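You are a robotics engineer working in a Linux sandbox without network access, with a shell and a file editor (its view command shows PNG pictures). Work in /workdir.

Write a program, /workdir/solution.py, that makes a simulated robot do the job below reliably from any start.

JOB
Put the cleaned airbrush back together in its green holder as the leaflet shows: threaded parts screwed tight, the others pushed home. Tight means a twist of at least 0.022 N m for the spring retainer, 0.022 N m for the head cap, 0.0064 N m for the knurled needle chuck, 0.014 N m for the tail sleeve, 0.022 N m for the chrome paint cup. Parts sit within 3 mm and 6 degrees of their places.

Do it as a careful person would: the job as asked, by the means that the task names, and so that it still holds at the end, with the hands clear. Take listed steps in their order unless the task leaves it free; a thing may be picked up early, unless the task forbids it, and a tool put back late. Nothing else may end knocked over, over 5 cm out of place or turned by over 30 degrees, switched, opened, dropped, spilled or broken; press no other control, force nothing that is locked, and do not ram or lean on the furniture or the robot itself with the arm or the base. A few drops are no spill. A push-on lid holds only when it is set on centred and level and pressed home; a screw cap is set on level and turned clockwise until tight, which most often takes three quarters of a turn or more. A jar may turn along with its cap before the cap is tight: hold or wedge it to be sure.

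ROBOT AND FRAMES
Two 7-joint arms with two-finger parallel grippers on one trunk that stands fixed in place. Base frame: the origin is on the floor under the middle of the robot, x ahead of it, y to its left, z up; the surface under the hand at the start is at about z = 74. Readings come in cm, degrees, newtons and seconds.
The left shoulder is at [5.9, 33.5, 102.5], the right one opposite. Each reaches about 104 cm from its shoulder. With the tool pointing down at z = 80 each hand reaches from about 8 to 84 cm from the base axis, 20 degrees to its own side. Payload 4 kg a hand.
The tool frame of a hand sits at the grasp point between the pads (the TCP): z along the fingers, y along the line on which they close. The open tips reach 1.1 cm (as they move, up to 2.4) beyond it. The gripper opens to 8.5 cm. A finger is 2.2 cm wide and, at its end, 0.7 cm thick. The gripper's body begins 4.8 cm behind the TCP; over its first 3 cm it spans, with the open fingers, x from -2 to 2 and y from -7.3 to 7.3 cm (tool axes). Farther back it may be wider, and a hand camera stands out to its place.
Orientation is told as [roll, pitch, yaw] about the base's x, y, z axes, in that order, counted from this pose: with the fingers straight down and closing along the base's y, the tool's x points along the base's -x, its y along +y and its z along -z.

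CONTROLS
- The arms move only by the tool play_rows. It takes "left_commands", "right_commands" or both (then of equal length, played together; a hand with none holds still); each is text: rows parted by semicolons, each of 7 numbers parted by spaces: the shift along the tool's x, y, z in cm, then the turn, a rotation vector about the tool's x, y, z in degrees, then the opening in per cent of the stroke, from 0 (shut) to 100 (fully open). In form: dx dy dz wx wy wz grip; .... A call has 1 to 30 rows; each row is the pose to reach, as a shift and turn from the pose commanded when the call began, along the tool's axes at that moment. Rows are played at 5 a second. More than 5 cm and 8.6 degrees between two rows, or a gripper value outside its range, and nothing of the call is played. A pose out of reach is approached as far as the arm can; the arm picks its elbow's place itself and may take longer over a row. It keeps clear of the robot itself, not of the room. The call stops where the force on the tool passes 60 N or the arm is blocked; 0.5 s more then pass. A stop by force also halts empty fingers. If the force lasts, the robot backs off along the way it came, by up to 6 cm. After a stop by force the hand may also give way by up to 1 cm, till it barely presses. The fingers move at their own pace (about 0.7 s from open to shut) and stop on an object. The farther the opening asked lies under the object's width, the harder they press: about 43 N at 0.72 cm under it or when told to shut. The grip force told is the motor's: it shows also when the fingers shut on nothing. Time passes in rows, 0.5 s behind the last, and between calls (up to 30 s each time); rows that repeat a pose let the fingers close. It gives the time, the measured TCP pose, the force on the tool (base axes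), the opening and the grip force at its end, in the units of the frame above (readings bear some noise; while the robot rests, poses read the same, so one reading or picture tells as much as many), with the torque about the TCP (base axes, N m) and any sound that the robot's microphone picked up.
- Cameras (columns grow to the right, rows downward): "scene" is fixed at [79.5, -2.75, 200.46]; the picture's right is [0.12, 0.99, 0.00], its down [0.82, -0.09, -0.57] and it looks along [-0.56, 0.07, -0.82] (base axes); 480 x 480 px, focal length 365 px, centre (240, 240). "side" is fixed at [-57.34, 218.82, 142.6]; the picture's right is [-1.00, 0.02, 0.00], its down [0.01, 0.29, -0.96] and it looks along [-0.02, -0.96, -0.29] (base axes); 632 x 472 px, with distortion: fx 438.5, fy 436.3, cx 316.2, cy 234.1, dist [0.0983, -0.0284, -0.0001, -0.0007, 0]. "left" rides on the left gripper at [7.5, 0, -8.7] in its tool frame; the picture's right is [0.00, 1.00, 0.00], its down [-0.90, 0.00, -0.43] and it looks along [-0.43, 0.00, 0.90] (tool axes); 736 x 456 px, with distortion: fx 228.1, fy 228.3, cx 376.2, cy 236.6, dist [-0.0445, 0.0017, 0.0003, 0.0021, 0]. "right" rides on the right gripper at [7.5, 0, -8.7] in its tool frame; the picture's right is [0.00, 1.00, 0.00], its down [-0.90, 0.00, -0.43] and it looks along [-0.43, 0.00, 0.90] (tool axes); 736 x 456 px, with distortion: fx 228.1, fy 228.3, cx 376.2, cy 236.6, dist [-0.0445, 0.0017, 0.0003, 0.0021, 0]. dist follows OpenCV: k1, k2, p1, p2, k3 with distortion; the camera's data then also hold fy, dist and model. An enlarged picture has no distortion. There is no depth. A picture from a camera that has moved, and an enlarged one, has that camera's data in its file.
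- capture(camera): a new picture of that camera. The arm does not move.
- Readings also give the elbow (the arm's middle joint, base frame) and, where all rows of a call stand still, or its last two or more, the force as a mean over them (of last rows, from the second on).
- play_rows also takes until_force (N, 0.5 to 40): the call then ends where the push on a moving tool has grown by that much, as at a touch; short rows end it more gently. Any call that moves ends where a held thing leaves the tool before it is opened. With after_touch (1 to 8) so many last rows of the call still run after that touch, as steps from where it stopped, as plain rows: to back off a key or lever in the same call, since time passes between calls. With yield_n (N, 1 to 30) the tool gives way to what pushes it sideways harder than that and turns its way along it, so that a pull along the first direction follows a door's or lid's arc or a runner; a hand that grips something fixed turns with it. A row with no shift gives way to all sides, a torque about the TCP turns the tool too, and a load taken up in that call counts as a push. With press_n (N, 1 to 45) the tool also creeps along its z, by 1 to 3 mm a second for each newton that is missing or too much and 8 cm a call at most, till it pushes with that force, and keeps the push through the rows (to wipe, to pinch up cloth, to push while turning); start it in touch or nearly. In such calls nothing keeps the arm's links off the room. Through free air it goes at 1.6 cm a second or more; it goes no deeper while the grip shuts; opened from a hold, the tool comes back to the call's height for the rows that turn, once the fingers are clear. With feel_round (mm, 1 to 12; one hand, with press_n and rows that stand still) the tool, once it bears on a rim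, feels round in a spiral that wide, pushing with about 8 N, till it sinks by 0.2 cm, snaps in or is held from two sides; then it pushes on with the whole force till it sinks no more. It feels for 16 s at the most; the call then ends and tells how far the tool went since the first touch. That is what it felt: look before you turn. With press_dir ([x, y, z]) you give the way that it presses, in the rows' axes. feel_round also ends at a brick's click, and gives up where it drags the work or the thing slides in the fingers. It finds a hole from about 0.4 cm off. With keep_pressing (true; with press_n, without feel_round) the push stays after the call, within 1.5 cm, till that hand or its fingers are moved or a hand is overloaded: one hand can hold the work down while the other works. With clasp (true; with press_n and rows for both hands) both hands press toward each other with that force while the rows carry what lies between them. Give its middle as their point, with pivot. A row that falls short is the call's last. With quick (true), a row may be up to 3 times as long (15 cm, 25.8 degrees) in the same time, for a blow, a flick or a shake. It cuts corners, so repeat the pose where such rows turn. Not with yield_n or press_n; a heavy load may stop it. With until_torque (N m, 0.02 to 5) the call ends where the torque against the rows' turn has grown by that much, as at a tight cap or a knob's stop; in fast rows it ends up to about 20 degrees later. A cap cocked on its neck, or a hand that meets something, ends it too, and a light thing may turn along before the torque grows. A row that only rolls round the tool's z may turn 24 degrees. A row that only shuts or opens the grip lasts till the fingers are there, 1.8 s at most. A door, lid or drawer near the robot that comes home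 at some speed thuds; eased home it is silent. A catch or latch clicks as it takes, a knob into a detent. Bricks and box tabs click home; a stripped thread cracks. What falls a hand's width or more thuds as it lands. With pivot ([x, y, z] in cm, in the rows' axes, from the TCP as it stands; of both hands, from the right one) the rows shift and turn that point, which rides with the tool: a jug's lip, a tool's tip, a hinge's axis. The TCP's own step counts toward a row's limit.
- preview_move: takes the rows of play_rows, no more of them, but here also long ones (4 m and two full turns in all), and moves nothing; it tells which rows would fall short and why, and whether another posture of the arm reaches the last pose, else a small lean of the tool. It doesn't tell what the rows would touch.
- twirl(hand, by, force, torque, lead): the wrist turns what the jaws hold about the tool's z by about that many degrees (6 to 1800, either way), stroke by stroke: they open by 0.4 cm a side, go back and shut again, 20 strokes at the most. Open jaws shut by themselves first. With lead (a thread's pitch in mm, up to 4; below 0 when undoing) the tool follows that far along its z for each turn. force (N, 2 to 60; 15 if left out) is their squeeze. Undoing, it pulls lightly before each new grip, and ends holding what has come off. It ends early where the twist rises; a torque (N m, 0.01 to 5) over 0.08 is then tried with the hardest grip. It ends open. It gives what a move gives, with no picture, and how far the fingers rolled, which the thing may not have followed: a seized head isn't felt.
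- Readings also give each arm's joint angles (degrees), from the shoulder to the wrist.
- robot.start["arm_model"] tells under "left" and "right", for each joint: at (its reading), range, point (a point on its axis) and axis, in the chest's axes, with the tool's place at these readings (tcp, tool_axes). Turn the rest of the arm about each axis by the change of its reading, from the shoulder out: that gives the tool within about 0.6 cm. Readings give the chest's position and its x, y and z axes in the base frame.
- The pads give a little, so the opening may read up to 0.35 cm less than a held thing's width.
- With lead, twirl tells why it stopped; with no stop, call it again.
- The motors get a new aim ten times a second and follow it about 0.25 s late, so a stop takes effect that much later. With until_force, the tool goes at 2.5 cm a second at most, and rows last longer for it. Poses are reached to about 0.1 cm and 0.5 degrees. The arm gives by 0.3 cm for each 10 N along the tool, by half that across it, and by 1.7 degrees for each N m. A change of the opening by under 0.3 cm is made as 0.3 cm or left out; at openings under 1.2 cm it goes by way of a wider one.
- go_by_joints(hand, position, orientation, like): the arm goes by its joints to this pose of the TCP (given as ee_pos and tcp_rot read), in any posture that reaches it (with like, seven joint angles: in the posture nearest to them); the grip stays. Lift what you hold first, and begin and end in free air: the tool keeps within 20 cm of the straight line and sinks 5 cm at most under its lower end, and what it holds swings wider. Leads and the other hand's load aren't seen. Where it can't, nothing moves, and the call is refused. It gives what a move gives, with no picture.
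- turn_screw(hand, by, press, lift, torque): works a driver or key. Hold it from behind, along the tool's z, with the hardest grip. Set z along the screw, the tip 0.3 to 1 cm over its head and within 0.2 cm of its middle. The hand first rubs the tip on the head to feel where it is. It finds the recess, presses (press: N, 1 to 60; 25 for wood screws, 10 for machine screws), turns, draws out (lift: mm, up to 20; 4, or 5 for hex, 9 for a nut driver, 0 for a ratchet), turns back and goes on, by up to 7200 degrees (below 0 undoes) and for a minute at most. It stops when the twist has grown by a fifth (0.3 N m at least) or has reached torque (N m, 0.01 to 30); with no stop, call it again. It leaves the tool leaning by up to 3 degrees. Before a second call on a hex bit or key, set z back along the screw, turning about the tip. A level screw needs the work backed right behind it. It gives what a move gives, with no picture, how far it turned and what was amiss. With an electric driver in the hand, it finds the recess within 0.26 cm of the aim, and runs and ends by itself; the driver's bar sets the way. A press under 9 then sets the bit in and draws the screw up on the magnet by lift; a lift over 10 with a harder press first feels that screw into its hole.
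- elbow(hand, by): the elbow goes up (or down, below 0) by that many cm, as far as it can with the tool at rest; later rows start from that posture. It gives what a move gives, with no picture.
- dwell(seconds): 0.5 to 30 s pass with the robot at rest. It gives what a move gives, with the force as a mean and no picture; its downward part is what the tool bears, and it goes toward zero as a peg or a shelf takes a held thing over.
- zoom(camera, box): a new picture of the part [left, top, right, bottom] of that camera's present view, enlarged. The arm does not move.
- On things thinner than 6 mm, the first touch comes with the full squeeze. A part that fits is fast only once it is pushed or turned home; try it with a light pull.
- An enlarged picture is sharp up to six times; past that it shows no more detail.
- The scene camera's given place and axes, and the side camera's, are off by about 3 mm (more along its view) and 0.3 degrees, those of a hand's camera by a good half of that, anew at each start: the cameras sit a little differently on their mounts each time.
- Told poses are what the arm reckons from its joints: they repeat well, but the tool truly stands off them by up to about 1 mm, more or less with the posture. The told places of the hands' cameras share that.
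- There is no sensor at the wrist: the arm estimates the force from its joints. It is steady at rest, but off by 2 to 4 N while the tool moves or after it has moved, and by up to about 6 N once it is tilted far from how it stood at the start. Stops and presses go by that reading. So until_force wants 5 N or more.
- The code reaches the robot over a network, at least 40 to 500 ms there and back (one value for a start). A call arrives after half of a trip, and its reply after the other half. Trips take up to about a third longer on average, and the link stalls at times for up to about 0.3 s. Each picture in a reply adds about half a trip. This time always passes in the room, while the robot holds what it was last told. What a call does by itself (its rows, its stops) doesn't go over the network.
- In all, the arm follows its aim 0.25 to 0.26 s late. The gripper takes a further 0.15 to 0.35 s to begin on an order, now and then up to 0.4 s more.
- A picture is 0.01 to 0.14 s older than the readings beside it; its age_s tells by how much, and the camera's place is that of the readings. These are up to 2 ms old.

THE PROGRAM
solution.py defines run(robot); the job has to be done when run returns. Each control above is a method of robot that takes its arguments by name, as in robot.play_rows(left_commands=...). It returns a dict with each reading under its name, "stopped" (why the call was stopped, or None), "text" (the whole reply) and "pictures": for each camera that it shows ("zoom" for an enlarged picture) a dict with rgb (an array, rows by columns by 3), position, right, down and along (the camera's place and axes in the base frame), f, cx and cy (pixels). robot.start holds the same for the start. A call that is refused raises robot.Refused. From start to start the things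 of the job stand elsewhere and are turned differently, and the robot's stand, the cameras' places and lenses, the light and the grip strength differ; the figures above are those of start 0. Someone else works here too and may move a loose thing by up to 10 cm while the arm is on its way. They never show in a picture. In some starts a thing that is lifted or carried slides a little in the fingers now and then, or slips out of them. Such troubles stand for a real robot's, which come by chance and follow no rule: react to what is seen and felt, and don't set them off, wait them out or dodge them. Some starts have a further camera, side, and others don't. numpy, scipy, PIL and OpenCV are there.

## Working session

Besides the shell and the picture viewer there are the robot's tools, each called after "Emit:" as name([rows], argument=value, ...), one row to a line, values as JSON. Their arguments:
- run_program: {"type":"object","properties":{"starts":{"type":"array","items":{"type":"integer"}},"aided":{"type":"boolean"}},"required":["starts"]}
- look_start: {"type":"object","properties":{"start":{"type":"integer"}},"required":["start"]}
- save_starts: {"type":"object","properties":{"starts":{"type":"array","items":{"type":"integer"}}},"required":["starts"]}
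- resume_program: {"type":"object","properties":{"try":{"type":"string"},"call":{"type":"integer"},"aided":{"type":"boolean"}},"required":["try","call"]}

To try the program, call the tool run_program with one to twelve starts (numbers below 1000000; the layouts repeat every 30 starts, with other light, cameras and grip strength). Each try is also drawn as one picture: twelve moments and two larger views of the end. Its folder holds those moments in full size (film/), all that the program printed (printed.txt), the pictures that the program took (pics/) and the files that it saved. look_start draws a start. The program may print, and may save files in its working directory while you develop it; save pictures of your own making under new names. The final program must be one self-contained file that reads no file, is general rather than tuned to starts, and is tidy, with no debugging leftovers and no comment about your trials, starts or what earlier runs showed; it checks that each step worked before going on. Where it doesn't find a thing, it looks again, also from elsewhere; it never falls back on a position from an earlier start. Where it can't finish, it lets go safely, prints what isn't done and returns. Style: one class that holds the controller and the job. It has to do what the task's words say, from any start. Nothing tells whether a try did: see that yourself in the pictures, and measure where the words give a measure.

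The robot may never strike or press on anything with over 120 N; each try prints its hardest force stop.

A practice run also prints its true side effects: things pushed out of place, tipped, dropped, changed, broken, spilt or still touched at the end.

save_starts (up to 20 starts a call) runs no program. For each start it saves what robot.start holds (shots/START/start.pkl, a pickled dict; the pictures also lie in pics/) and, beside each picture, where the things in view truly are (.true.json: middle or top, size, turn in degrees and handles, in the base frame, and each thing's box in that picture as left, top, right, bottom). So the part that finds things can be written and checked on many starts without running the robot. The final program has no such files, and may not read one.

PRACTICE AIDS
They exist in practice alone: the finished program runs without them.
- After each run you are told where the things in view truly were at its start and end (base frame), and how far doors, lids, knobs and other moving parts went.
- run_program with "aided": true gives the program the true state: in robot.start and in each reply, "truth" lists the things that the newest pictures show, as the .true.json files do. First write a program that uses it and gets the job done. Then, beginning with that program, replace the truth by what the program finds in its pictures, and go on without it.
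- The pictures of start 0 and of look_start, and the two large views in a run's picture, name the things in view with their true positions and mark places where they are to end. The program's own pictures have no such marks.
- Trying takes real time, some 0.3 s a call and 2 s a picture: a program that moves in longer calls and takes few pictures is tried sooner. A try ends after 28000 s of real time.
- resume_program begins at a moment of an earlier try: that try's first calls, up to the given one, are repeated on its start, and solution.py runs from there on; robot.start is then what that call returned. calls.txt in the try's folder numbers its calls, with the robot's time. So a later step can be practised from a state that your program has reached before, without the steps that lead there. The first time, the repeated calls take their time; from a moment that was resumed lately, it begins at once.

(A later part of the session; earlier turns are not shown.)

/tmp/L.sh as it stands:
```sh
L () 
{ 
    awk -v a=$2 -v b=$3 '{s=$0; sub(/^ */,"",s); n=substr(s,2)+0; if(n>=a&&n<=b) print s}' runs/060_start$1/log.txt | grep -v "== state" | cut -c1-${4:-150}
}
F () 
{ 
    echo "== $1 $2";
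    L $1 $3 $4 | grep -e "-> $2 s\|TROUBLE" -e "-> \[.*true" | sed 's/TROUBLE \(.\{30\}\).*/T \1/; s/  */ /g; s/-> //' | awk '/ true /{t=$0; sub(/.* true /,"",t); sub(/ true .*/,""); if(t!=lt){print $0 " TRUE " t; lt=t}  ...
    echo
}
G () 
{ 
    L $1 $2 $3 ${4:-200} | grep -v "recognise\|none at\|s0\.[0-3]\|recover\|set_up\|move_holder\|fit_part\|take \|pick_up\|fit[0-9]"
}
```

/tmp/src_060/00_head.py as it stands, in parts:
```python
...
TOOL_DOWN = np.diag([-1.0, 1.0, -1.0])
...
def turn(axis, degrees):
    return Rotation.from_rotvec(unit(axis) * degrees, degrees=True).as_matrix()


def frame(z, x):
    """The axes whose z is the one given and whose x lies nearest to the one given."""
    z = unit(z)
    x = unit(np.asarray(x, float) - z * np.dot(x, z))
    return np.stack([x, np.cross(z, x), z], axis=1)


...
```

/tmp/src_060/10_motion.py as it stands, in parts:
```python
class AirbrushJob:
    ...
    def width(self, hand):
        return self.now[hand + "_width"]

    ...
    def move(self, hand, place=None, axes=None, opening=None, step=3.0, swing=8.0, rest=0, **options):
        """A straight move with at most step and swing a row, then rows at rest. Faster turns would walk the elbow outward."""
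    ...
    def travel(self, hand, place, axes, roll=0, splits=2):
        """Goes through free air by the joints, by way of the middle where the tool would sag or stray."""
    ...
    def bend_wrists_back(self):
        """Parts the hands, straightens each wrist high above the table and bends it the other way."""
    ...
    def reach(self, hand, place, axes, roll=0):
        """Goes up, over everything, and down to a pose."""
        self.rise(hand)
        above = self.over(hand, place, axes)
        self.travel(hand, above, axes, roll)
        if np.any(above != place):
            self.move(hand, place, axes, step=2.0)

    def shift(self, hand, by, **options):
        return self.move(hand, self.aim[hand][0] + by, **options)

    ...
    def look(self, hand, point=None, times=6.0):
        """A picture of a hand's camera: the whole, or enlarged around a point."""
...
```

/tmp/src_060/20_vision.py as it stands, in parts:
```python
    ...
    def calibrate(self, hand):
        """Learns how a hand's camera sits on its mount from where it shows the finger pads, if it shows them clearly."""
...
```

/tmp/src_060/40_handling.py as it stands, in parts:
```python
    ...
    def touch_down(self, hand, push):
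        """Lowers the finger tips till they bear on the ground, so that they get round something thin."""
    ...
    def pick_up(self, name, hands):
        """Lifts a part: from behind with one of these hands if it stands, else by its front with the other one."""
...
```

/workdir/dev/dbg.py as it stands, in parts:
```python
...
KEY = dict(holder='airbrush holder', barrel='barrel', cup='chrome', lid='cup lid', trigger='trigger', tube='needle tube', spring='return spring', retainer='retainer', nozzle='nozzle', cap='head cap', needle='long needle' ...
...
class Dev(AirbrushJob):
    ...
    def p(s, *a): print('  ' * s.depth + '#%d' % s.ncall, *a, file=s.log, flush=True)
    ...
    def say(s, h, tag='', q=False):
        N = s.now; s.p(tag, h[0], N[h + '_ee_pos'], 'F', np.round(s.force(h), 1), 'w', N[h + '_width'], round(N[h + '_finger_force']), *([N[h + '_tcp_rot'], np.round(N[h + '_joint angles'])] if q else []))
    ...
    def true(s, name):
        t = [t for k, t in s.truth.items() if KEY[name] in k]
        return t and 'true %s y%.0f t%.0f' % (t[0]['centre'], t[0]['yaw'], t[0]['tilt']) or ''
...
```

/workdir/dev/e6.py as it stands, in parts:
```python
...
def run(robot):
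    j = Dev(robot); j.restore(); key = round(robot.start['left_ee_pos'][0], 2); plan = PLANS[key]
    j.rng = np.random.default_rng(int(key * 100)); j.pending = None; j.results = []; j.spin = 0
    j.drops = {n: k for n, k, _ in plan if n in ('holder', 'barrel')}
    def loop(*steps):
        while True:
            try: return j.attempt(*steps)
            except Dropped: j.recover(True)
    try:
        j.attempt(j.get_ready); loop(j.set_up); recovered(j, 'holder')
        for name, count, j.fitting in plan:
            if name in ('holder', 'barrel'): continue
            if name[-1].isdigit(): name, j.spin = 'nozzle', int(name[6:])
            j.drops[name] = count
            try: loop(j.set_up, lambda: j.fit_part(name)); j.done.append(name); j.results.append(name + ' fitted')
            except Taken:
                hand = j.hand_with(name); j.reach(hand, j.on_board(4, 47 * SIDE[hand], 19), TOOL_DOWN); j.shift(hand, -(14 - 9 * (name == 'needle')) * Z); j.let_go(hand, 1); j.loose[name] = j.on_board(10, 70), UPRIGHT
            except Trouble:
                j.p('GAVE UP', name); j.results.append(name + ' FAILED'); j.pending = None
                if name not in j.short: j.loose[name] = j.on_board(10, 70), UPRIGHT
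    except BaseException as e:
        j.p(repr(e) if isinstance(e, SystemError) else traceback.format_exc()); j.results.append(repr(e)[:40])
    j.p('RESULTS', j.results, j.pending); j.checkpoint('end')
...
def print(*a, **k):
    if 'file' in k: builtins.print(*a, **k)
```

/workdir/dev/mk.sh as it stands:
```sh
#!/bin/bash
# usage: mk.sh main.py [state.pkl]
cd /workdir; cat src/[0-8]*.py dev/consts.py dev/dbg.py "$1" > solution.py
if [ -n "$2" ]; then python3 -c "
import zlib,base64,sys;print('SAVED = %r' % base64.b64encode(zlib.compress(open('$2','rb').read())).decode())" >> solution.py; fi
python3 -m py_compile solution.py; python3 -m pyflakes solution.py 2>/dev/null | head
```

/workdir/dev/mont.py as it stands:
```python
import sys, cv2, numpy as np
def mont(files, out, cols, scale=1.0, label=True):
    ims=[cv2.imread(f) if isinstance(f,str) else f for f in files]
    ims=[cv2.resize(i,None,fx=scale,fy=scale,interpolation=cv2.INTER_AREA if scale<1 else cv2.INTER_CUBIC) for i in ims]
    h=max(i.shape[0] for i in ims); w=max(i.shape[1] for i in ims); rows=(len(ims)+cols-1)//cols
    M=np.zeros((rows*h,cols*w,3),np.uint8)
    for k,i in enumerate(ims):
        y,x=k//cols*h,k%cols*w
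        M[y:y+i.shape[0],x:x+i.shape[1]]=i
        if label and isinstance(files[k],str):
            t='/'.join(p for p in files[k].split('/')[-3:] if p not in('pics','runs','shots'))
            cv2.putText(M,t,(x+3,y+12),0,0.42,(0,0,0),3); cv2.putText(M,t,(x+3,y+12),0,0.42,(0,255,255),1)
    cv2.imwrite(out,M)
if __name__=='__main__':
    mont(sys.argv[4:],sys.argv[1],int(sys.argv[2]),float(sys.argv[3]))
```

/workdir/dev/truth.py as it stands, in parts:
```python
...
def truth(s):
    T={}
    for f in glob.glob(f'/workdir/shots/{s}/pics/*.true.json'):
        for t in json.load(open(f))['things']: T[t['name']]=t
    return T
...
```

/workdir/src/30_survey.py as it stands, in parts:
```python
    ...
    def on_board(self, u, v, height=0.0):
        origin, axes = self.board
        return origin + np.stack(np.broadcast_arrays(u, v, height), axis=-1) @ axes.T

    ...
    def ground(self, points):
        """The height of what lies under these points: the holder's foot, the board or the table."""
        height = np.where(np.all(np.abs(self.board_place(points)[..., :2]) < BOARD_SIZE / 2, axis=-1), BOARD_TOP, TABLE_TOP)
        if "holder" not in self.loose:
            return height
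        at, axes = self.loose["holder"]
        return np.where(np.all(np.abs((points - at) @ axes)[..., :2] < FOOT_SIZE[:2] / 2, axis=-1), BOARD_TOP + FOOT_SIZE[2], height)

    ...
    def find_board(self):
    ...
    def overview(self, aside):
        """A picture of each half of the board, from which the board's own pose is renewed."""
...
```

```bash
cd /workdir && source /tmp/L.sh; f(){ L $1 $2 $3 ${4:-135} | grep -v "set_up\|recover\| sight\|take \|pick_up\|look_at_seat\|fit_part\|look_closely\|slide_in\|recognise\|s0\.[0-2]\|none at\|move_holder\|overview\|inspect\|fit[0-9]\| locate\|touch_down\|squeeze"; }; echo "== 10"; f 10 345 445 150| grep -v " r \[46\| l \[4[12]"; echo "== 11"; f 11 240 325 150; grep -h "touch_down" -A1 runs/060_start{8,9,11}/log.txt | grep -e '->' | cut -c1-90 | head -12
```

```text
== 10
#353 -> at [33.13  2.31 75.3 ] [33.11  2.36 85.31]
#355 -> needle s0.47 [32.48  8.57 76.41] t91.8 h87.7 true [29.4, -5.5, 75.0] y176 t90
#364 -> at [29.56 -2.47 75.3 ] [29.57 -2.38 82.3 ]
#366 -> needle s0.58 [29.55 -6.21 74.99] t88.6 h266.7 true [29.4, -5.5, 75.0] y176 t90
#368 grasp left needle
#376 -> [29.35 -6.19 75.08] t87.9 h266.9 true [29.4, -5.5, 75.0] y176 t90
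#380 -> [29.44 -6.2  75.08] t87.9 h266.9 true [29.4, -5.5, 75.0] y176 t90
#388 -> l [29.51, -4.17, 77.29] F [-1.5 -1.2  6.7] w 1.44 0
#390  l [29.56, -4.21, 77.34] F [-0.3 -1.9  0.3] w 1.48 0 [0.0, 0.0, -93.4] [ 78.  43.  31. 108. 146. -39.  67.]
#390  r [41.94, -41.59, 105.88] F [-0.3 -0.7 -0.8] w 8.47 0 [-0.1, -0.1, 0.1] [ 48.  25.  89.  96. 155. -84.  44.]
#390 TROUBLE the fingers meet 0.00 cm on the needle, not 0.14 ['grasp', 'give_up_place']
#390  l [29.56, -4.21, 77.34] F [-0.3 -1.9  0.3] w 1.48 0 [0.0, 0.0, -93.4] [ 78.  43.  31. 108. 146. -39.  67.]
#390  r [41.94, -41.59, 105.88] F [-0.3 -0.7 -0.8] w 8.47 0 [-0.1, -0.1, 0.1] [ 48.  25.  89.  96. 155. -84.  44.]
#405 -> at [33.28  1.84 75.3 ] [33.29  1.82 85.29]
#407 -> needle s0.39 [32.15  3.55 77.1 ] t101.0 h87.2 true [29.5, -5.5, 75.0] y176 t90
#416 -> at [27.17  1.53 75.3 ] [27.18  1.55 85.27]
#418 -> needle s0.77 [29.73 -5.34 74.8 ] t90.6 h86.9 true [29.5, -5.5, 75.0] y176 t90
#418 put_elsewhere needle
#418 grasp right needle
#427 -> [29.57 -5.33 74.95] t90.2 h86.9 true [29.5, -5.5, 75.0] y176 t90
#431 -> [29.5  -5.33 74.95] t90.2 h86.9 true [29.5, -5.5, 75.0] y176 t90
#439 -> r [29.52, -5.32, 77.32] F [-0.6 -0.3  7.3] w 1.48 0
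#441  r [29.61, -5.35, 77.39] F [-0.   0.1  0.6] w 1.48 0 [0.0, 0.1, 86.9] [ 73.  38.  33. 123. 140. -31.  77.]
#441 TROUBLE the fingers meet 0.00 cm on the needle, not 0.14 ['grasp', 'give_up_place']
#441  r [29.61, -5.35, 77.39] F [-0.   0.1  0.6] w 1.48 0 [0.0, 0.1, 86.9] [ 73.  38.  33. 123. 140. -31.  77.]
== 11
#251 -> at [ 47.12 -19.66  75.3 ] [ 47.18 -19.62  82.33]
#253 -> needle s0.71 [ 46.37 -22.81  75.64] t97.5 h82.9 true [46.7, -23.4, 75.0] y175 t90
#255 grasp left needle
#263 -> [ 46.74 -22.92  75.11] t90.5 h84.8 true [46.7, -23.4, 75.0] y175 t90
#267 -> [ 46.72 -22.92  75.11] t90.5 h84.8 true [46.7, -23.4, 75.0] y175 t90
#278 -> l [46.64, -24.44, 77.6] F [-0.9 -0.7  5. ] w 1.51 0
#280  l [46.67, -24.42, 77.6] F [-0.6 -1.5 -0.3] w 1.49 0 [-0.1, -15.0, -94.9] [ 61.  63.  28.  58. 137. -58.  67.]
#280  r [49.51, -49.26, 105.92] F [-1.  -0.8  0.4] w 8.47 0 [0.1, -0.1, -0.1] [ 16.  29.  62.  79. 154. -87.  44.]
#280 TROUBLE the fingers meet 0.00 cm on the needle, not 0.14 ['grasp', 'give_up_place']
#280  l [46.67, -24.42, 77.6] F [-0.6 -1.5 -0.3] w 1.49 0 [-0.1, -15.0, -94.9] [ 61.  63.  28.  58. 137. -58.  67.]
#280  r [49.51, -49.26, 105.92] F [-1.  -0.8  0.4] w 8.47 0 [0.1, -0.1, -0.1] [ 16.  29.  62.  79. 154. -87.  44.]
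#286 back_on_stand needle
#288 -> s0.31 true [46.9, -23.4, 75.0] y-5 t90
#297 -> at [ 47.23 -19.72  75.3 ] [ 47.25 -19.78  82.33]
#299 -> needle s0.89 [ 46.82 -23.31  74.98] t91.9 h265.7 true [46.9, -23.4, 75.0] y-5 t90
#299 put_elsewhere needle
#299 grasp right needle
#308 -> [ 46.83 -23.31  74.91] t89.8 h265.2 true [46.9, -23.4, 75.0] y-5 t90
#312 -> [ 46.82 -23.31  74.91] t89.8 h265.2 true [46.9, -23.4, 75.0] y-5 t90
#320 -> r [46.64, -25.51, 77.34] F [-1.   0.2  6. ] w 1.49 0
#322  l [51.32, 36.77, 105.93] F [ 1.  -0.9 -1.5] w 1.49 0 [0.0, 0.1, -0.1] [ 34.  28.  63.  81. 155. -86.  28.]
#322  r [46.65, -25.54, 77.38] F [ 0.1 -0.4  0.4] w 1.49 0 [0.0, 0.0, 85.2] [ 42.  46.  47. 114. 130. -44. 121.]
#322 TROUBLE the fingers meet 0.00 cm on the needle, not 0.14 ['grasp', 'give_up_place']
#322  l [51.32, 36.77, 105.93] F [ 1.  -0.9 -1.5] w 1.49 0 [0.0, 0.1, -0.1] [ 34.  28.  63.  81. 155. -86.  28.]
#322  r [46.65, -25.54, 77.38] F [ 0.1 -0.4  0.4] w 1.49 0 [0.0, 0.0, 85.2] [ 42.  46.  47. 114. 130. -44. 121.]
            #242 -> r [35.02, 7.27, 77.34] F [ 1.4 -0.9  3. ] w 1.6 0
          #309 -> r [37.74, -3.12, 77.33] F [ 0.3 -1.3  2. ] w 1.56 0
          #278 -> l [46.64, -24.44, 77.6] F [-0.9 -0.7  5. ] w 1.51 0
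            #320 -> r [46.64, -25.51, 77.34] F [-1.   0.2  6. ] w 1.49 0
            #396 -> l [36.4, -7.2, 77.27] F [ 3.4  2.3 15.2] w 1.61 2
          #522 -> r [39.73, 14.38, 77.32] F [ 0.3 -1.9  5. ] w 1.51 0
            #628 -> l [40.15, 14.43, 77.34] F [ 1.3 -2.5  1.9] w 1.51 0
          #712 -> r [38.96, 19.46, 77.33] F [-0.4 -0.5  4.6] w 1.49 0
```

```bash
cd /workdir && source /tmp/L.sh; f(){ L $1 $2 $3 ${4:-135} | grep -v "set_up\|recover\| sight\|take \|pick_up\|look_at_seat\|fit_part\|look_closely\|slide_in\|recognise\|s0\.[0-2]\|none at\|move_holder\|overview\|inspect\|fit[0-9]\| locate\|touch_down\|squeeze\|-> at" | awk '!s[$0]++' | sed 's/ \[[ 0-9.-]*\]$//; s/ \[.[a-z_]*.,.*//; s/  */ /g'; }; echo "== 6"; f 6 620 790 | grep -v ", 105\.[89]" | head -30; echo "== 10";  f 10 735 820 | grep -v ", 105\.[89]" | head -12; echo "== 11"; f 11 560 760 | grep -v ", 105\.[89]" | head -36
```

```text
== 6
#636 -> retainer s0.67 [37.72 8.16 75.73] t177.1 h214.8 true [37.7, 8.2, 75.7] y-138 t180
#636 -> retainer s0.56 [37.68 8.14 75.73] t0.5 h322.5 true [37.7, 8.2, 75.7] y-138 t180
#636 put_elsewhere retainer
#636 grasp left retainer
#645 -> [37.72 8.1 75.73] t178.9 h270.9 true [37.7, 8.2, 75.7] y-138 t180
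#649 -> [37.72 8.1 75.73] t178.9 h270.9 true [37.7, 8.2, 75.7] y-138 t180
#657 l [37.69, 6.81, 77.34] F [-1.8 -1.1 1.2] w 2.21 0 [0.0, -0.1, -90.1]
#657 TROUBLE the fingers meet 0.00 cm on the retainer, not 1.12
#672 -> retainer s0.69 [37.67 8.44 75.73] t177.6 h223.7 true [37.7, 8.4, 75.7] y-136 t180
#672 -> retainer s0.54 [37.65 8.4 75.73] t1.4 h336.6 true [37.7, 8.4, 75.7] y-136 t180
#672 put_elsewhere retainer
#674 grasp right retainer
#682 -> [37.63 8.36 75.57] t178.2 h264.8 true [37.7, 8.4, 75.7] y-136 t180
#684 TROUBLE the fingers meet something at the retainer
#684 r [38.17, 8.05, 78.97] F [ 0.3 -0.1 4.8] w 2.39 0 [0.1, 24.8, -30.0]
#699 -> retainer s0.59 [37.68 8.45 75.73] t177.4 h2.4 true [37.7, 8.4, 75.7] y-136 t180
#699 -> retainer s0.53 [37.66 8.4 75.73] t1.3 h236.4 true [37.7, 8.4, 75.7] y-136 t180
#708 -> retainer s0.65 [37.67 8.42 75.73] t177.8 h251.1 true [37.7, 8.4, 75.7] y-136 t180
#708 -> retainer s0.53 [37.64 8.36 75.73] t2.0 h6.6 true [37.7, 8.4, 75.7] y-136 t180
#708 put_elsewhere retainer
#710 grasp right retainer
#719 -> [37.56 8.55 75.74] t177.4 h234.7 true [37.7, 8.4, 75.7] y-136 t180
#723 -> [37.59 8.52 75.7 ] t177.4 h234.7 true [37.7, 8.4, 75.7] y-136 t180
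#726 r [37.55, 5.89, 77.24] F [1.7 0.7 3. ] w 2.29 0 [-0.3, 55.1, -90.2]
#726 TROUBLE the fingers meet 0.00 cm on the retainer, not 1.15
#753 -> retainer s0.67 [37.63 8.22 75.73] t177.1 h211.7 true [37.7, 8.2, 75.7] y-144 t180
#753 -> retainer s0.53 [37.6 8.2 75.73] t0.9 h0.5 true [37.7, 8.2, 75.7] y-144 t180
#773 put_elsewhere retainer
#773 grasp left retainer
#782 -> [37.63 8.22 75.73] t178.6 h270.0 true [37.7, 8.2, 75.7] y-144 t180
== 10
#753 -> chuck s0.69 [27.21 0.25 74.44] t89.1 h273.1 true [27.2, 0.2, 74.4] y-177 t90
#753 -> chuck s0.49 [27.16 0.26 74.44] t86.6 h94.5 true [27.2, 0.2, 74.4] y-177 t90
#753 put_elsewhere chuck
#753 grasp right chuck
#762 -> [27.25 0.25 74.45] t89.1 h274.1 true [27.2, 0.2, 74.4] y-177 t90
#764 TROUBLE the fingers meet something at the chuck
#764 r [27.31, 0.26, 77.32] F [-0.6 -0.6 1.5] w 2.04 0 [0.0, 0.1, 94.0]
#779 -> chuck s0.68 [27.2 0.26 74.44] t89.4 h273.2 true [27.2, 0.2, 74.4] y-177 t90
#779 -> chuck s0.45 [27.2 0.28 74.44] t90.6 h103.5 true [27.2, 0.2, 74.4] y-177 t90
#779 put_elsewhere chuck
#781 grasp left chuck
#789 -> [27.09 0.3 74.46] t87.8 h275.0 true [27.2, 0.2, 74.4] y-177 t90
== 11
#573 -> nozzle s0.77 [38.84 13.44 75.34] t103.9 h38.7 true [38.9, 13.5, 75.2] y-51 t105
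#573 -> nozzle s0.76 [38.85 13.48 75.25] t103.5 h38.5 true [38.9, 13.5, 75.2] y-51 t105
#573 put_elsewhere nozzle
#573 grasp left nozzle
#582 -> [38.87 13.51 75.24] t105.7 h38.8 true [38.9, 13.5, 75.2] y-51 t105
#586 -> [38.91 13.48 75.23] t105.7 h38.8 true [38.9, 13.5, 75.2] y-51 t105
#590 l [41.02, 14.99, 77.48] F [ 2.8 -2.3 2.4] w 1.49 0 [-0.3, 45.0, 38.5]
#590 TROUBLE the fingers meet 0.00 cm on the nozzle, not 0.32
#606 -> nozzle s0.78 [38.85 13.43 75.34] t103.4 h38.6 true [38.9, 13.5, 75.2] y-51 t105
#606 -> nozzle s0.77 [38.85 13.46 75.25] t103.7 h38.6 true [38.9, 13.5, 75.2] y-51 t105
#606 put_elsewhere nozzle
#606 grasp left nozzle
#615 -> [38.87 13.45 75.25] t103.2 h38.8 true [38.9, 13.5, 75.2] y-51 t105
#619 -> [38.89 13.49 75.25] t103.2 h38.8 true [38.9, 13.5, 75.2] y-51 t105
#628 -> l [40.15, 14.43, 77.34] F [ 1.3 -2.5 1.9] w 1.51 0
#630 l [40.12, 14.47, 77.33] F [ 0.6 -0.2 3.6] w 1.49 0 [0.2, 0.1, 38.9]
#630 TROUBLE the fingers meet 0.00 cm on the nozzle, not 0.32
#645 -> nozzle s0.69 [38.46 13.01 75.25] t104.2 h40.6 true [38.5, 13.1, 75.2] y-49 t105
#645 -> nozzle s0.36 [38.25 12.83 75.34] t77.4 h215.8 true [38.5, 13.1, 75.2] y-49 t105
#663 put_elsewhere nozzle
#663 grasp left nozzle
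#672 TROUBLE the nozzle is not where it was
#672 l [40.33, 14.56, 79.39] F [ 1.2 -1.9 -1.9] w 1.49 0 [-0.3, 25.0, 40.4]
#687 -> nozzle s0.75 [40.41 20.19 75.34] t103.7 h30.2 true [40.4, 20.3, 75.2] y-60 t105
#687 -> nozzle s0.74 [40.43 20.19 75.25] t104.0 h30.2 true [40.4, 20.3, 75.2] y-60 t105
#689 grasp right nozzle
#697 -> [40.37 20.23 75.25] t104.4 h30.5 true [40.4, 20.3, 75.2] y-60 t105
#701 -> [40.39 20.25 75.25] t104.4 h30.5 true [40.4, 20.3, 75.2] y-60 t105
#712 -> r [38.96, 19.46, 77.33] F [-0.4 -0.5 4.6] w 1.49 0
#713 -> r [38.96, 19.5, 77.32] F [-0.6 -0.1 4.2] w 0.41 15 [0.0, 0.0, 30.7]
#714 hand_over right
#718 grasp left nozzle
#728 -> [48.48 -2.25 90.01] t90.6 h90.3 true [48.4, -2.3, 89.9] y1 t90
#732 -> [48.48 -2.25 90.02] t90.6 h90.3 true [48.4, -2.3, 89.9] y0 t90
#735 l [48.51, -0.18, 90.0] F [ 2.3 -1.4 0.9] w 1.8 0 [-177.9, 89.5, -87.5]
#735 r [48.4, -4.38, 91.53] F [-0. -0.6 1.4] w 0.41 15 [-0.9, -14.4, 90.5]
```

```bash
cd /workdir && grep -h "squeeze right needle" -A1 runs/057_start{8,11}/log.txt | grep -e '->' | cut -c1-90 | head -3; cat > dev/e7.py <<'E'
LIMIT = 330
V = {51.7: [(0, 0, 0, 5), (0, 0, 0, 22), (0, 0, 0, -1), 'press', 'drag'], 52.03: [(30, 0, 0, 4), (55, 0, 0, 4), (62, 0, 0, 10), (45, 0, 0, -1)], 43.95: [(0, 6, 0, 6), (0, 0, 15, 5), (8, 0, 0, 12), 'drag', (0, 15, 0, 6)]}
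def run(robot):
    j = Dev(robot); j.KEEP = False; h = R
    def where():
        j.look(h, j.aim[h][0] + 2.4 * j.aim[h][1][:, 2], 2); t = [t for k, t in j.truth.items() if KEY['needle'] in k][0]
        w = turn(Z, t['yaw'] + 90) @ X; return np.array(t['centre']), w * np.sign(w[1]), t
    try:
        j.bend_wrists_back(); j.find_board()
        for u, v in ((-9, 15), (-12, 19)):
            j.travel(h, j.on_board(u, -v, 21), TOOL_DOWN)
            if j.calibrate(h): break
        j.overview(17); j.pick_up('needle', [h])
        tool = turn(X, 50) @ turn(Z, 90) @ TOOL_DOWN
        j.reach(h, j.on_board(-8.5, -23, 0.25) - tool @ j.holding[h][1][0], tool); j.holding[h] = None; j.move(h, opening=3, rest=3); j.shift(h, 5 * Z)
        for v in V[round(robot.start['left_ee_pos'][0], 2)]:
            c, w, t = where(); lean, tilt, yaw, push = (0, 0, 0, 2) if isinstance(v, str) else v
            side = np.cross(w, Z); tool = turn(Z, yaw) @ turn(w, tilt) @ turn(side, lean) @ frame(-Z, w)
            tip = np.r_[c[:2], j.ground(c)] - w * 2 * (lean > 0) + Z * (1.1 * np.sin(np.radians(lean)) + 1.45 * np.sin(np.radians(tilt)) + 0.35)
            place = tip - 2.42 * tool[:, 2]
            j.move(h, place + 3 * Z, tool, opening=0 if v == 'drag' else 1.5); j.move(h, place, step=0.6, rest=1); j.touch_down(h, abs(push))
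            if push > 10: j.shift(h, -0.022 * (push - 5) * Z, rest=2)
            if push < 0: j.shift(h, 0.12 * Z, rest=2)
            j.say(h, 'down')
            if v == 'drag':
                for d in (2.5 * w, 1.5 * side):
                    j.shift(h, d, step=0.3, rest=1); j.say(h, 'dragged'); j.p('NOW', j.true('needle') if where() else '', 'was', c)
            elif v == 'press': j.move(h, opening=0, rest=4, press_n=10)
            else: j.move(h, opening=0, rest=3)
            j.say(h, 'shut'); j.shift(h, 1.5 * Z, step=0.3, rest=1); j.say(h, 'up'); where(); j.p('VARIANT', v, 'was', c, j.true('needle'))
            if j.width(h) > 0.04 or where()[0][2] > c[2] + 0.3: j.shift(h, -1.3 * Z, step=0.3)
            j.move(h, opening=1.5, rest=1); j.shift(h, 3 * Z)
    except BaseException as e:
        j.p(repr(e) if isinstance(e, SystemError) else traceback.format_exc())
E
dev/mk.sh dev/e7.py; python3 -c "
exec(open('dev/off.py').read())
w=Y; side=np.cross(w,Z); t=turn(side,55)@frame(-Z,w); print(t[:,2],t[:,0]); t=turn(X,50)@turn(Z,90)@TOOL_DOWN; print(t[:,2],t[:,0])"
```

```text
          #741 -> r [39.42, -26.8, 84.13] F [ 1.9 -0.8  1.5] w 0.12 29 [0.2, -0.1, -150.1]
      #785 -> r [28.99, -4.99, 82.12] F [ 0.8  2.2 -1.5] w 0.12 28 [-103.2, 89.9, 162.0] [
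          #610 -> r [47.3, -28.57, 84.09] F [-0.4 -2.1  0.6] w 0.12 33 [0.3, 0.1, -150.1] 
[ 0.    0.82 -0.57] [0.   0.57 0.82]
[ 0.    0.77 -0.64] [-0.   -0.64 -0.77]
```

Emit:
run_program(starts=[9,10,11], aided=true)

```text
start 9: the program ran to its end; ended at 145 s after 54 calls; force stops 0; side effects: none; picture: runs/061_start9/film.png
truly, at the start (base frame, cm): airbrush holder middle [57.5, -2.3, 78.5], turned 45.0 degrees; bare airbrush barrel middle [42.7, -1.8, 75.5], turned 0.0 degrees; return spring middle [56.5, -13.0, 77.0], turned -90.0 degrees; trigger button middle [42.5, -13.0, 77.1], turned -90.0 degrees; needle tube middle [49.5, -13.0, 77.1], turned -90.0 degrees; spring retainer middle [42.5, -20.0, 76.9], turned -90.0 degrees; brass nozzle middle [46.0, 10.0, 77.3], turned -90.0 degrees; head cap middle [54.0, 10.0, 77.2], turned -90.0 degrees; long needle middle [49.5, -26.9, 80.8], turned -90.0 degrees; knurled needle chuck middle [49.5, -20.0, 77.1], turned -90.0 degrees; tail sleeve middle [56.5, -20.0, 77.7], turned -90.0 degrees; chrome paint cup middle [63.6, 13.4, 76.0], turned 162.0 degrees; paint cup lid middle [38.2, 8.4, 75.8], turned -136.0 degrees; airbrush board middle [52.0, -1.5, 76.7], turned -90.0 degrees; airbrush leaflet middle [80.9, -4.3, 87.3], turned -90.0 degrees
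truly, at the end (base frame, cm): airbrush holder middle [57.5, -2.3, 78.5], turned 45.0 degrees; bare airbrush barrel middle [42.7, -1.8, 75.5], turned 0.0 degrees; return spring middle [56.5, -13.0, 77.0], turned -90.0 degrees; trigger button middle [42.5, -13.0, 77.1], turned -90.0 degrees; needle tube middle [49.5, -13.0, 77.1], turned -90.0 degrees; spring retainer middle [42.5, -20.0, 76.9], turned -90.0 degrees; brass nozzle middle [46.0, 10.0, 77.3], turned -90.0 degrees; head cap middle [54.0, 10.0, 77.2], turned -90.0 degrees; long needle middle [43.6, -30.9, 75.0], turned 0.0 degrees; knurled needle chuck middle [49.5, -20.0, 77.1], turned -90.0 degrees; tail sleeve middle [56.5, -20.0, 77.7], turned -90.0 degrees; chrome paint cup middle [63.6, 13.4, 76.0], turned 162.0 degrees; paint cup lid middle [38.2, 8.4, 75.8], turned -136.0 degrees; airbrush board middle [52.0, -1.5, 76.7], turned -90.0 degrees; orange t-shirt middle [77.3, -55.2, 77.6], its own corners (two of the hem, then the upper outer ends) [[77.8, -63.1, 74.5], [76.9, -55.9, 74.5], [87.1, -50.2, 74.5], [69.6, -60.7, 74.5]], the middle of its top edge [79.6, -46.8, 74.9], 21% lying open; shirt basket middle [78.2, -55.5, 77.5], turned 0.0 degrees

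start 10: the program ran to its end; ended at 147 s after 55 calls; force stops 0; side effects: none; picture: runs/061_start10/film.png
truly, at the start (base frame, cm): airbrush holder middle [45.8, -3.1, 78.5], turned 93.0 degrees; bare airbrush barrel middle [32.7, -1.8, 75.5], turned 0.0 degrees; return spring middle [46.5, -13.0, 77.0], turned -90.0 degrees; trigger button middle [32.5, -13.0, 77.1], turned -90.0 degrees; needle tube middle [39.5, -13.0, 77.1], turned -90.0 degrees; spring retainer middle [32.5, -20.0, 76.9], turned -90.0 degrees; brass nozzle middle [36.0, 10.0, 77.3], turned -90.0 degrees; head cap middle [44.0, 10.0, 77.2], turned -90.0 degrees; long needle middle [39.5, -26.9, 80.8], turned -90.0 degrees; knurled needle chuck middle [39.5, -20.0, 77.1], turned -90.0 degrees; tail sleeve middle [46.5, -20.0, 77.7], turned -90.0 degrees; chrome paint cup middle [37.7, 23.9, 76.0], turned 126.0 degrees; paint cup lid middle [24.1, 12.6, 74.9], turned 173.0 degrees; airbrush leaflet middle [69.9, -3.7, 87.3], turned -98.0 degrees; airbrush board middle [42.0, -1.5, 76.7], turned -90.0 degrees
truly, at the end (base frame, cm): airbrush holder middle [45.8, -3.1, 78.5], turned 93.0 degrees; bare airbrush barrel middle [32.7, -1.8, 75.5], turned 0.0 degrees; return spring middle [46.5, -13.0, 77.0], turned -90.0 degrees; trigger button middle [32.5, -13.0, 77.1], turned -90.0 degrees; needle tube middle [39.5, -13.0, 77.1], turned -90.0 degrees; spring retainer middle [32.5, -20.0, 76.9], turned -90.0 degrees; brass nozzle middle [36.0, 10.0, 77.3], turned -90.0 degrees; head cap middle [44.0, 10.0, 77.2], turned -90.0 degrees; long needle middle [33.7, -30.9, 75.0], turned 0.0 degrees; knurled needle chuck middle [39.5, -20.0, 77.1], turned -90.0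 degrees; tail sleeve middle [46.5, -20.0, 77.7], turned -90.0 degrees; chrome paint cup middle [37.7, 23.9, 76.0], turned 126.0 degrees; paint cup lid middle [24.1, 12.6, 74.9], turned 173.0 degrees; airbrush board middle [42.0, -1.5, 76.7], turned -90.0 degrees; orange t-shirt middle [67.3, -55.2, 77.6], its own corners (two of the hem, then the upper outer ends) [[67.8, -63.1, 74.5], [66.9, -55.9, 74.5], [77.1, -50.2, 74.5], [59.6, -60.7, 74.5]], the middle of its top edge [69.6, -46.8, 74.9], 21% lying open; shirt basket middle [68.2, -55.5, 77.5], turned 0.0 degrees

start 11: the program ran to its end; ended at 135 s after 43 calls; force stops 0; side effects: none; picture: runs/061_start11/film.png
truly, at the start (base frame, cm): airbrush holder middle [50.1, 0.1, 78.5], turned 179.0 degrees; bare airbrush barrel middle [41.2, -3.3, 75.5], turned -1.0 degrees; trigger button middle [40.7, -14.5, 77.1], turned -91.0 degrees; needle tube middle [47.7, -14.6, 77.1], turned -91.0 degrees; spring retainer middle [40.5, -21.5, 76.9], turned -91.0 degrees; head cap middle [52.7, 8.3, 77.2], turned -91.0 degrees; long needle middle [47.3, -28.6, 80.8], turned -91.0 degrees; knurled needle chuck middle [47.5, -21.6, 77.1], turned -91.0 degrees; tail sleeve middle [54.5, -21.8, 77.7], turned -91.0 degrees; chrome paint cup middle [47.6, 9.7, 76.0], turned -129.0 degrees; paint cup lid middle [50.5, 18.0, 75.8], turned -80.0 degrees; airbrush board middle [50.4, -3.2, 76.7], turned -91.0 degrees; airbrush leaflet middle [78.4, -2.4, 87.3], turned -94.0 degrees
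truly, at the end (base frame, cm): airbrush holder middle [50.1, 0.1, 78.5], turned 179.0 degrees; bare airbrush barrel middle [41.2, -3.3, 75.5], turned -1.0 degrees; return spring middle [54.7, -14.8, 77.0], turned -91.0 degrees; trigger button middle [40.7, -14.5, 77.1], turned -91.0 degrees; needle tube middle [47.7, -14.6, 77.1], turned -91.0 degrees; spring retainer middle [40.5, -21.5, 76.9], turned -91.0 degrees; brass nozzle middle [44.7, 8.4, 77.3], turned -91.0 degrees; head cap middle [52.7, 8.3, 77.2], turned -91.0 degrees; long needle middle [41.6, -32.4, 75.0], turned 0.0 degrees; knurled needle chuck middle [47.5, -21.6, 77.1], turned -91.0 degrees; tail sleeve middle [54.5, -21.8, 77.7], turned -91.0 degrees; chrome paint cup middle [47.6, 9.7, 76.0], turned -129.0 degrees; paint cup lid middle [50.5, 18.0, 75.8], turned -80.0 degrees; airbrush board middle [50.4, -3.2, 76.7], turned -91.0 degrees
```

```bash
cd /workdir && for s in 9 10 11; do echo == $s; grep -h "down r\|shut r\| up r\|VARIANT\|NOW\|dragged\|Error\|TROUBLE\|Trouble" runs/061_start$s/log.txt | cut -c1-130; done
```

```text
== 9
#44 touch_down right 5
#52 down r [43.49, -30.92, 77.3] F [ 0.5 -1.5  6.2] w 1.47 0
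#53 shut r [43.53, -30.87, 77.33] F [-0.2 -1.5  6.7] w 0.0 28
    j.say(h, 'shut'); j.shift(h, 1.5 * Z, step=0.3, rest=1); j.say(h, 'up'); where(); j.p('VARIANT', v, 'was', c, j.true('needle')
    raise Trouble(reply["stopped"])
<run_path>.Trouble: stopped in row 4 (right hand): the held thing left the tool; the commanded pose is now the measured one
== 10
#46 touch_down right 4
#53 down r [33.61, -34.1, 77.5] F [-0.3  1.2  6.3] w 1.48 0
#54 shut r [33.64, -34.14, 77.53] F [-0.3  1.4  6.2] w 0.0 37
    j.say(h, 'shut'); j.shift(h, 1.5 * Z, step=0.3, rest=1); j.say(h, 'up'); where(); j.p('VARIANT', v, 'was', c, j.true('needle')
    raise Trouble(reply["stopped"])
<run_path>.Trouble: stopped in row 3 (right hand): the held thing left the tool; the commanded pose is now the measured one
== 11
    raise Trouble(f"the {hand} hand can't reach its aim")
<run_path>.Trouble: the right hand can't reach its aim
```

```bash
cd /workdir && python3 - <<'E'
s = open('dev/e7.py').read()
s = s.replace("LIMIT = 330", "LIMIT = 300")
a, b = s.index('V = {'), s.index('def run')
s = s[:a] + """V = {51.7: [(0, 0, 0, 22), (0, 0, 0, -1), 'press', (0, 0, 0, 38), 'drag', (0, 15, 0, 6)], 52.03: [(55, 0, 0, 4), (62, 0, 0, 10), (45, 0, 0, 22), (15, 0, 0, 22), (45, 0, 0, -1)], 44.5: [(0, 6, 0, 6), (0, 0, 15, 5), (6, 0, 0, 12), 'drag', (0, 3, 0, 20), (0, 28, 0, 6)]}
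class Dev(Dev):
    def play(s, *a, **k):
        try: return super().play(*a, **k)
        except Trouble as t:
            if 'held thing left' not in str(t): raise
            s.p('LEFT up r', s.now['right_ee_pos'])
""" + s[b:]
s = s.replace("j.move(h, place + 3 * Z, tool, opening=0 if v == 'drag' else 1.5);", "j.travel(h, place + 4 * Z, tool); j.move(h, opening=0 if v == 'drag' else 1.5);")
s = s.replace("j.move(h, opening=1.5, rest=1); j.shift(h, 3 * Z)", "j.shift(h, 0.3 * Z, opening=1.5, rest=3); j.shift(h, 4 * Z)")
open('dev/e7.py', 'w').write(s)
E
dev/mk.sh dev/e7.py
```

```text
(no output)
```

Emit:
run_program(starts=[9,10,8], aided=true)

```text
start 9: the program ran to its end; ended at 256 s after 143 calls; force stops 0; side effects: none; picture: runs/062_start9/film.png
truly, at the start (base frame, cm): airbrush holder middle [57.5, -2.3, 78.5], turned 45.0 degrees; bare airbrush barrel middle [42.7, -1.8, 75.5], turned 0.0 degrees; return spring middle [56.5, -13.0, 77.0], turned -90.0 degrees; trigger button middle [42.5, -13.0, 77.1], turned -90.0 degrees; needle tube middle [49.5, -13.0, 77.1], turned -90.0 degrees; spring retainer middle [42.5, -20.0, 76.9], turned -90.0 degrees; brass nozzle middle [46.0, 10.0, 77.3], turned -90.0 degrees; head cap middle [54.0, 10.0, 77.2], turned -90.0 degrees; long needle middle [49.5, -26.9, 80.8], turned -90.0 degrees; knurled needle chuck middle [49.5, -20.0, 77.1], turned -90.0 degrees; tail sleeve middle [56.5, -20.0, 77.7], turned -90.0 degrees; chrome paint cup middle [63.6, 13.4, 76.0], turned 162.0 degrees; paint cup lid middle [38.2, 8.4, 75.8], turned -136.0 degrees; airbrush board middle [52.0, -1.5, 76.7], turned -90.0 degrees; airbrush leaflet middle [80.9, -4.3, 87.3], turned -90.0 degrees
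truly, at the end (base frame, cm): airbrush holder middle [57.5, -2.3, 78.5], turned 45.0 degrees; bare airbrush barrel middle [42.8, -1.8, 75.5], turned 0.0 degrees; return spring middle [56.5, -13.0, 77.0], turned -90.0 degrees; trigger button middle [42.5, -13.0, 77.1], turned -90.0 degrees; needle tube middle [49.5, -13.0, 77.1], turned -90.0 degrees; spring retainer middle [42.5, -20.0, 76.9], turned -90.0 degrees; head cap middle [54.0, 10.0, 77.2], turned -90.0 degrees; long needle middle [44.6, -30.8, 75.0], turned -180.0 degrees; knurled needle chuck middle [49.5, -20.0, 77.1], turned -90.0 degrees; tail sleeve middle [56.5, -20.0, 77.7], turned -90.0 degrees; chrome paint cup middle [63.6, 13.4, 76.1], turned 162.0 degrees; paint cup lid middle [38.2, 8.4, 75.8], turned -136.0 degrees; airbrush board middle [52.0, -1.5, 76.7], turned -90.0 degrees; orange t-shirt middle [77.3, -55.2, 77.6], its own corners (two of the hem, then the upper outer ends) [[77.8, -63.1, 74.5], [76.9, -55.9, 74.5], [87.1, -50.2, 74.5], [69.6, -60.7, 74.5]], the middle of its top edge [79.6, -46.8, 74.9], 21% lying open; shirt basket middle [78.2, -55.5, 77.5], turned 0.0 degrees; airbrush leaflet middle [80.9, -4.3, 87.3], turned -90.0 degrees

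start 10: the program ran to its end; ended at 250 s after 145 calls; force stops 0; side effects: ab board is still touched; picture: runs/062_start10/film.png
truly, at the start (base frame, cm): airbrush holder middle [45.8, -3.1, 78.5], turned 93.0 degrees; bare airbrush barrel middle [32.7, -1.8, 75.5], turned 0.0 degrees; return spring middle [46.5, -13.0, 77.0], turned -90.0 degrees; trigger button middle [32.5, -13.0, 77.1], turned -90.0 degrees; needle tube middle [39.5, -13.0, 77.1], turned -90.0 degrees; spring retainer middle [32.5, -20.0, 76.9], turned -90.0 degrees; brass nozzle middle [36.0, 10.0, 77.3], turned -90.0 degrees; head cap middle [44.0, 10.0, 77.2], turned -90.0 degrees; long needle middle [39.5, -26.9, 80.8], turned -90.0 degrees; knurled needle chuck middle [39.5, -20.0, 77.1], turned -90.0 degrees; tail sleeve middle [46.5, -20.0, 77.7], turned -90.0 degrees; chrome paint cup middle [37.7, 23.9, 76.0], turned 126.0 degrees; paint cup lid middle [24.1, 12.6, 74.9], turned 173.0 degrees; airbrush leaflet middle [69.9, -3.7, 87.3], turned -98.0 degrees; airbrush board middle [42.0, -1.5, 76.7], turned -90.0 degrees
truly, at the end (base frame, cm): airbrush holder middle [45.8, -3.1, 78.5], turned 93.0 degrees; bare airbrush barrel middle [32.7, -1.8, 75.5], turned 0.0 degrees; return spring middle [46.5, -13.0, 77.0], turned -90.0 degrees; trigger button middle [32.5, -13.0, 77.1], turned -90.0 degrees; needle tube middle [39.5, -13.0, 77.1], turned -90.0 degrees; spring retainer middle [32.5, -20.0, 76.9], turned -90.0 degrees; head cap middle [44.0, 10.0, 77.2], turned -90.0 degrees; long needle middle [33.8, -30.8, 75.0], turned 1.0 degrees; knurled needle chuck middle [39.5, -20.0, 77.1], turned -90.0 degrees; tail sleeve middle [46.5,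 -20.0, 77.7], turned -90.0 degrees; chrome paint cup middle [37.7, 23.9, 76.1], turned 126.0 degrees; paint cup lid middle [24.1, 12.6, 74.9], turned 173.0 degrees; airbrush board middle [42.0, -1.5, 76.7], turned -90.0 degrees; orange t-shirt middle [67.3, -55.2, 77.6], its own corners (two of the hem, then the upper outer ends) [[67.8, -63.1, 74.5], [66.9, -55.9, 74.5], [77.1, -50.2, 74.5], [59.6, -60.7, 74.5]], the middle of its top edge [69.6, -46.8, 74.9], 21% lying open; shirt basket middle [68.2, -55.5, 77.5], turned 0.0 degrees

start 8: the program ran to its end; ended at 258 s after 147 calls; force stops 0; side effects: ab board is still touched; picture: runs/062_start8/film.png
truly, at the start (base frame, cm): airbrush holder middle [43.0, -1.5, 78.5], turned -90.0 degrees; bare airbrush barrel middle [32.7, -1.8, 75.5], turned 0.0 degrees; return spring middle [46.5, -13.0, 77.0], turned -90.0 degrees; trigger button middle [32.5, -13.0, 77.1], turned -90.0 degrees; needle tube middle [39.5, -13.0, 77.1], turned -90.0 degrees; spring retainer middle [32.5, -20.0, 76.9], turned -90.0 degrees; brass nozzle middle [36.0, 10.0, 77.3], turned -90.0 degrees; head cap middle [44.0, 10.0, 77.2], turned -90.0 degrees; long needle middle [39.5, -26.9, 80.8], turned -90.0 degrees; knurled needle chuck middle [39.5, -20.0, 77.1], turned -90.0 degrees; tail sleeve middle [46.5, -20.0, 77.7], turned -90.0 degrees; chrome paint cup middle [33.0, 20.6, 76.0], turned 16.0 degrees; paint cup lid middle [53.9, -0.5, 75.8], turned 91.0 degrees; orange t-shirt middle [67.3, -55.2, 77.6], its own corners (two of the hem, then the upper outer ends) [[67.8, -63.1, 74.5], [66.9, -55.9, 74.5], [77.1, -50.2, 74.5], [59.6, -60.7, 74.5]], the middle of its top edge [69.6, -46.8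, 74.9], 21% lying open; airbrush leaflet middle [69.8, -8.6, 87.3], turned -94.0 degrees; shirt basket middle [68.2, -55.5, 77.5], turned 0.0 degrees
truly, at the end (base frame, cm): airbrush holder middle [43.0, -1.5, 78.5], turned -90.0 degrees; bare airbrush barrel middle [32.7, -1.8, 75.5], turned 0.0 degrees; return spring middle [46.5, -13.0, 77.0], turned -90.0 degrees; trigger button middle [32.5, -13.0, 77.1], turned -90.0 degrees; needle tube middle [39.5, -13.0, 77.1], turned -90.0 degrees; spring retainer middle [32.5, -20.0, 76.9], turned -90.0 degrees; head cap middle [44.0, 10.0, 77.2], turned -90.0 degrees; long needle middle [34.1, -31.0, 75.0], turned -179.0 degrees; knurled needle chuck middle [39.5, -20.0, 77.1], turned -90.0 degrees; tail sleeve middle [46.5, -20.0, 77.7], turned -90.0 degrees; chrome paint cup middle [33.0, 20.6, 76.0], turned 16.0 degrees; paint cup lid middle [53.9, -0.5, 75.8], turned 91.0 degrees; airbrush board middle [42.0, -1.5, 76.7], turned -90.0 degrees; orange t-shirt middle [67.3, -55.2, 77.6], its own corners (two of the hem, then the upper outer ends) [[67.8, -63.1, 74.5], [66.9, -55.9, 74.5], [77.1, -50.2, 74.5], [59.6, -60.7, 74.5]], the middle of its top edge [69.6, -46.8, 74.9], 21% lying open; airbrush leaflet middle [69.8, -8.6, 87.3], turned -94.0 degrees; shirt basket middle [68.2, -55.5, 77.5], turned 0.0 degrees
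```

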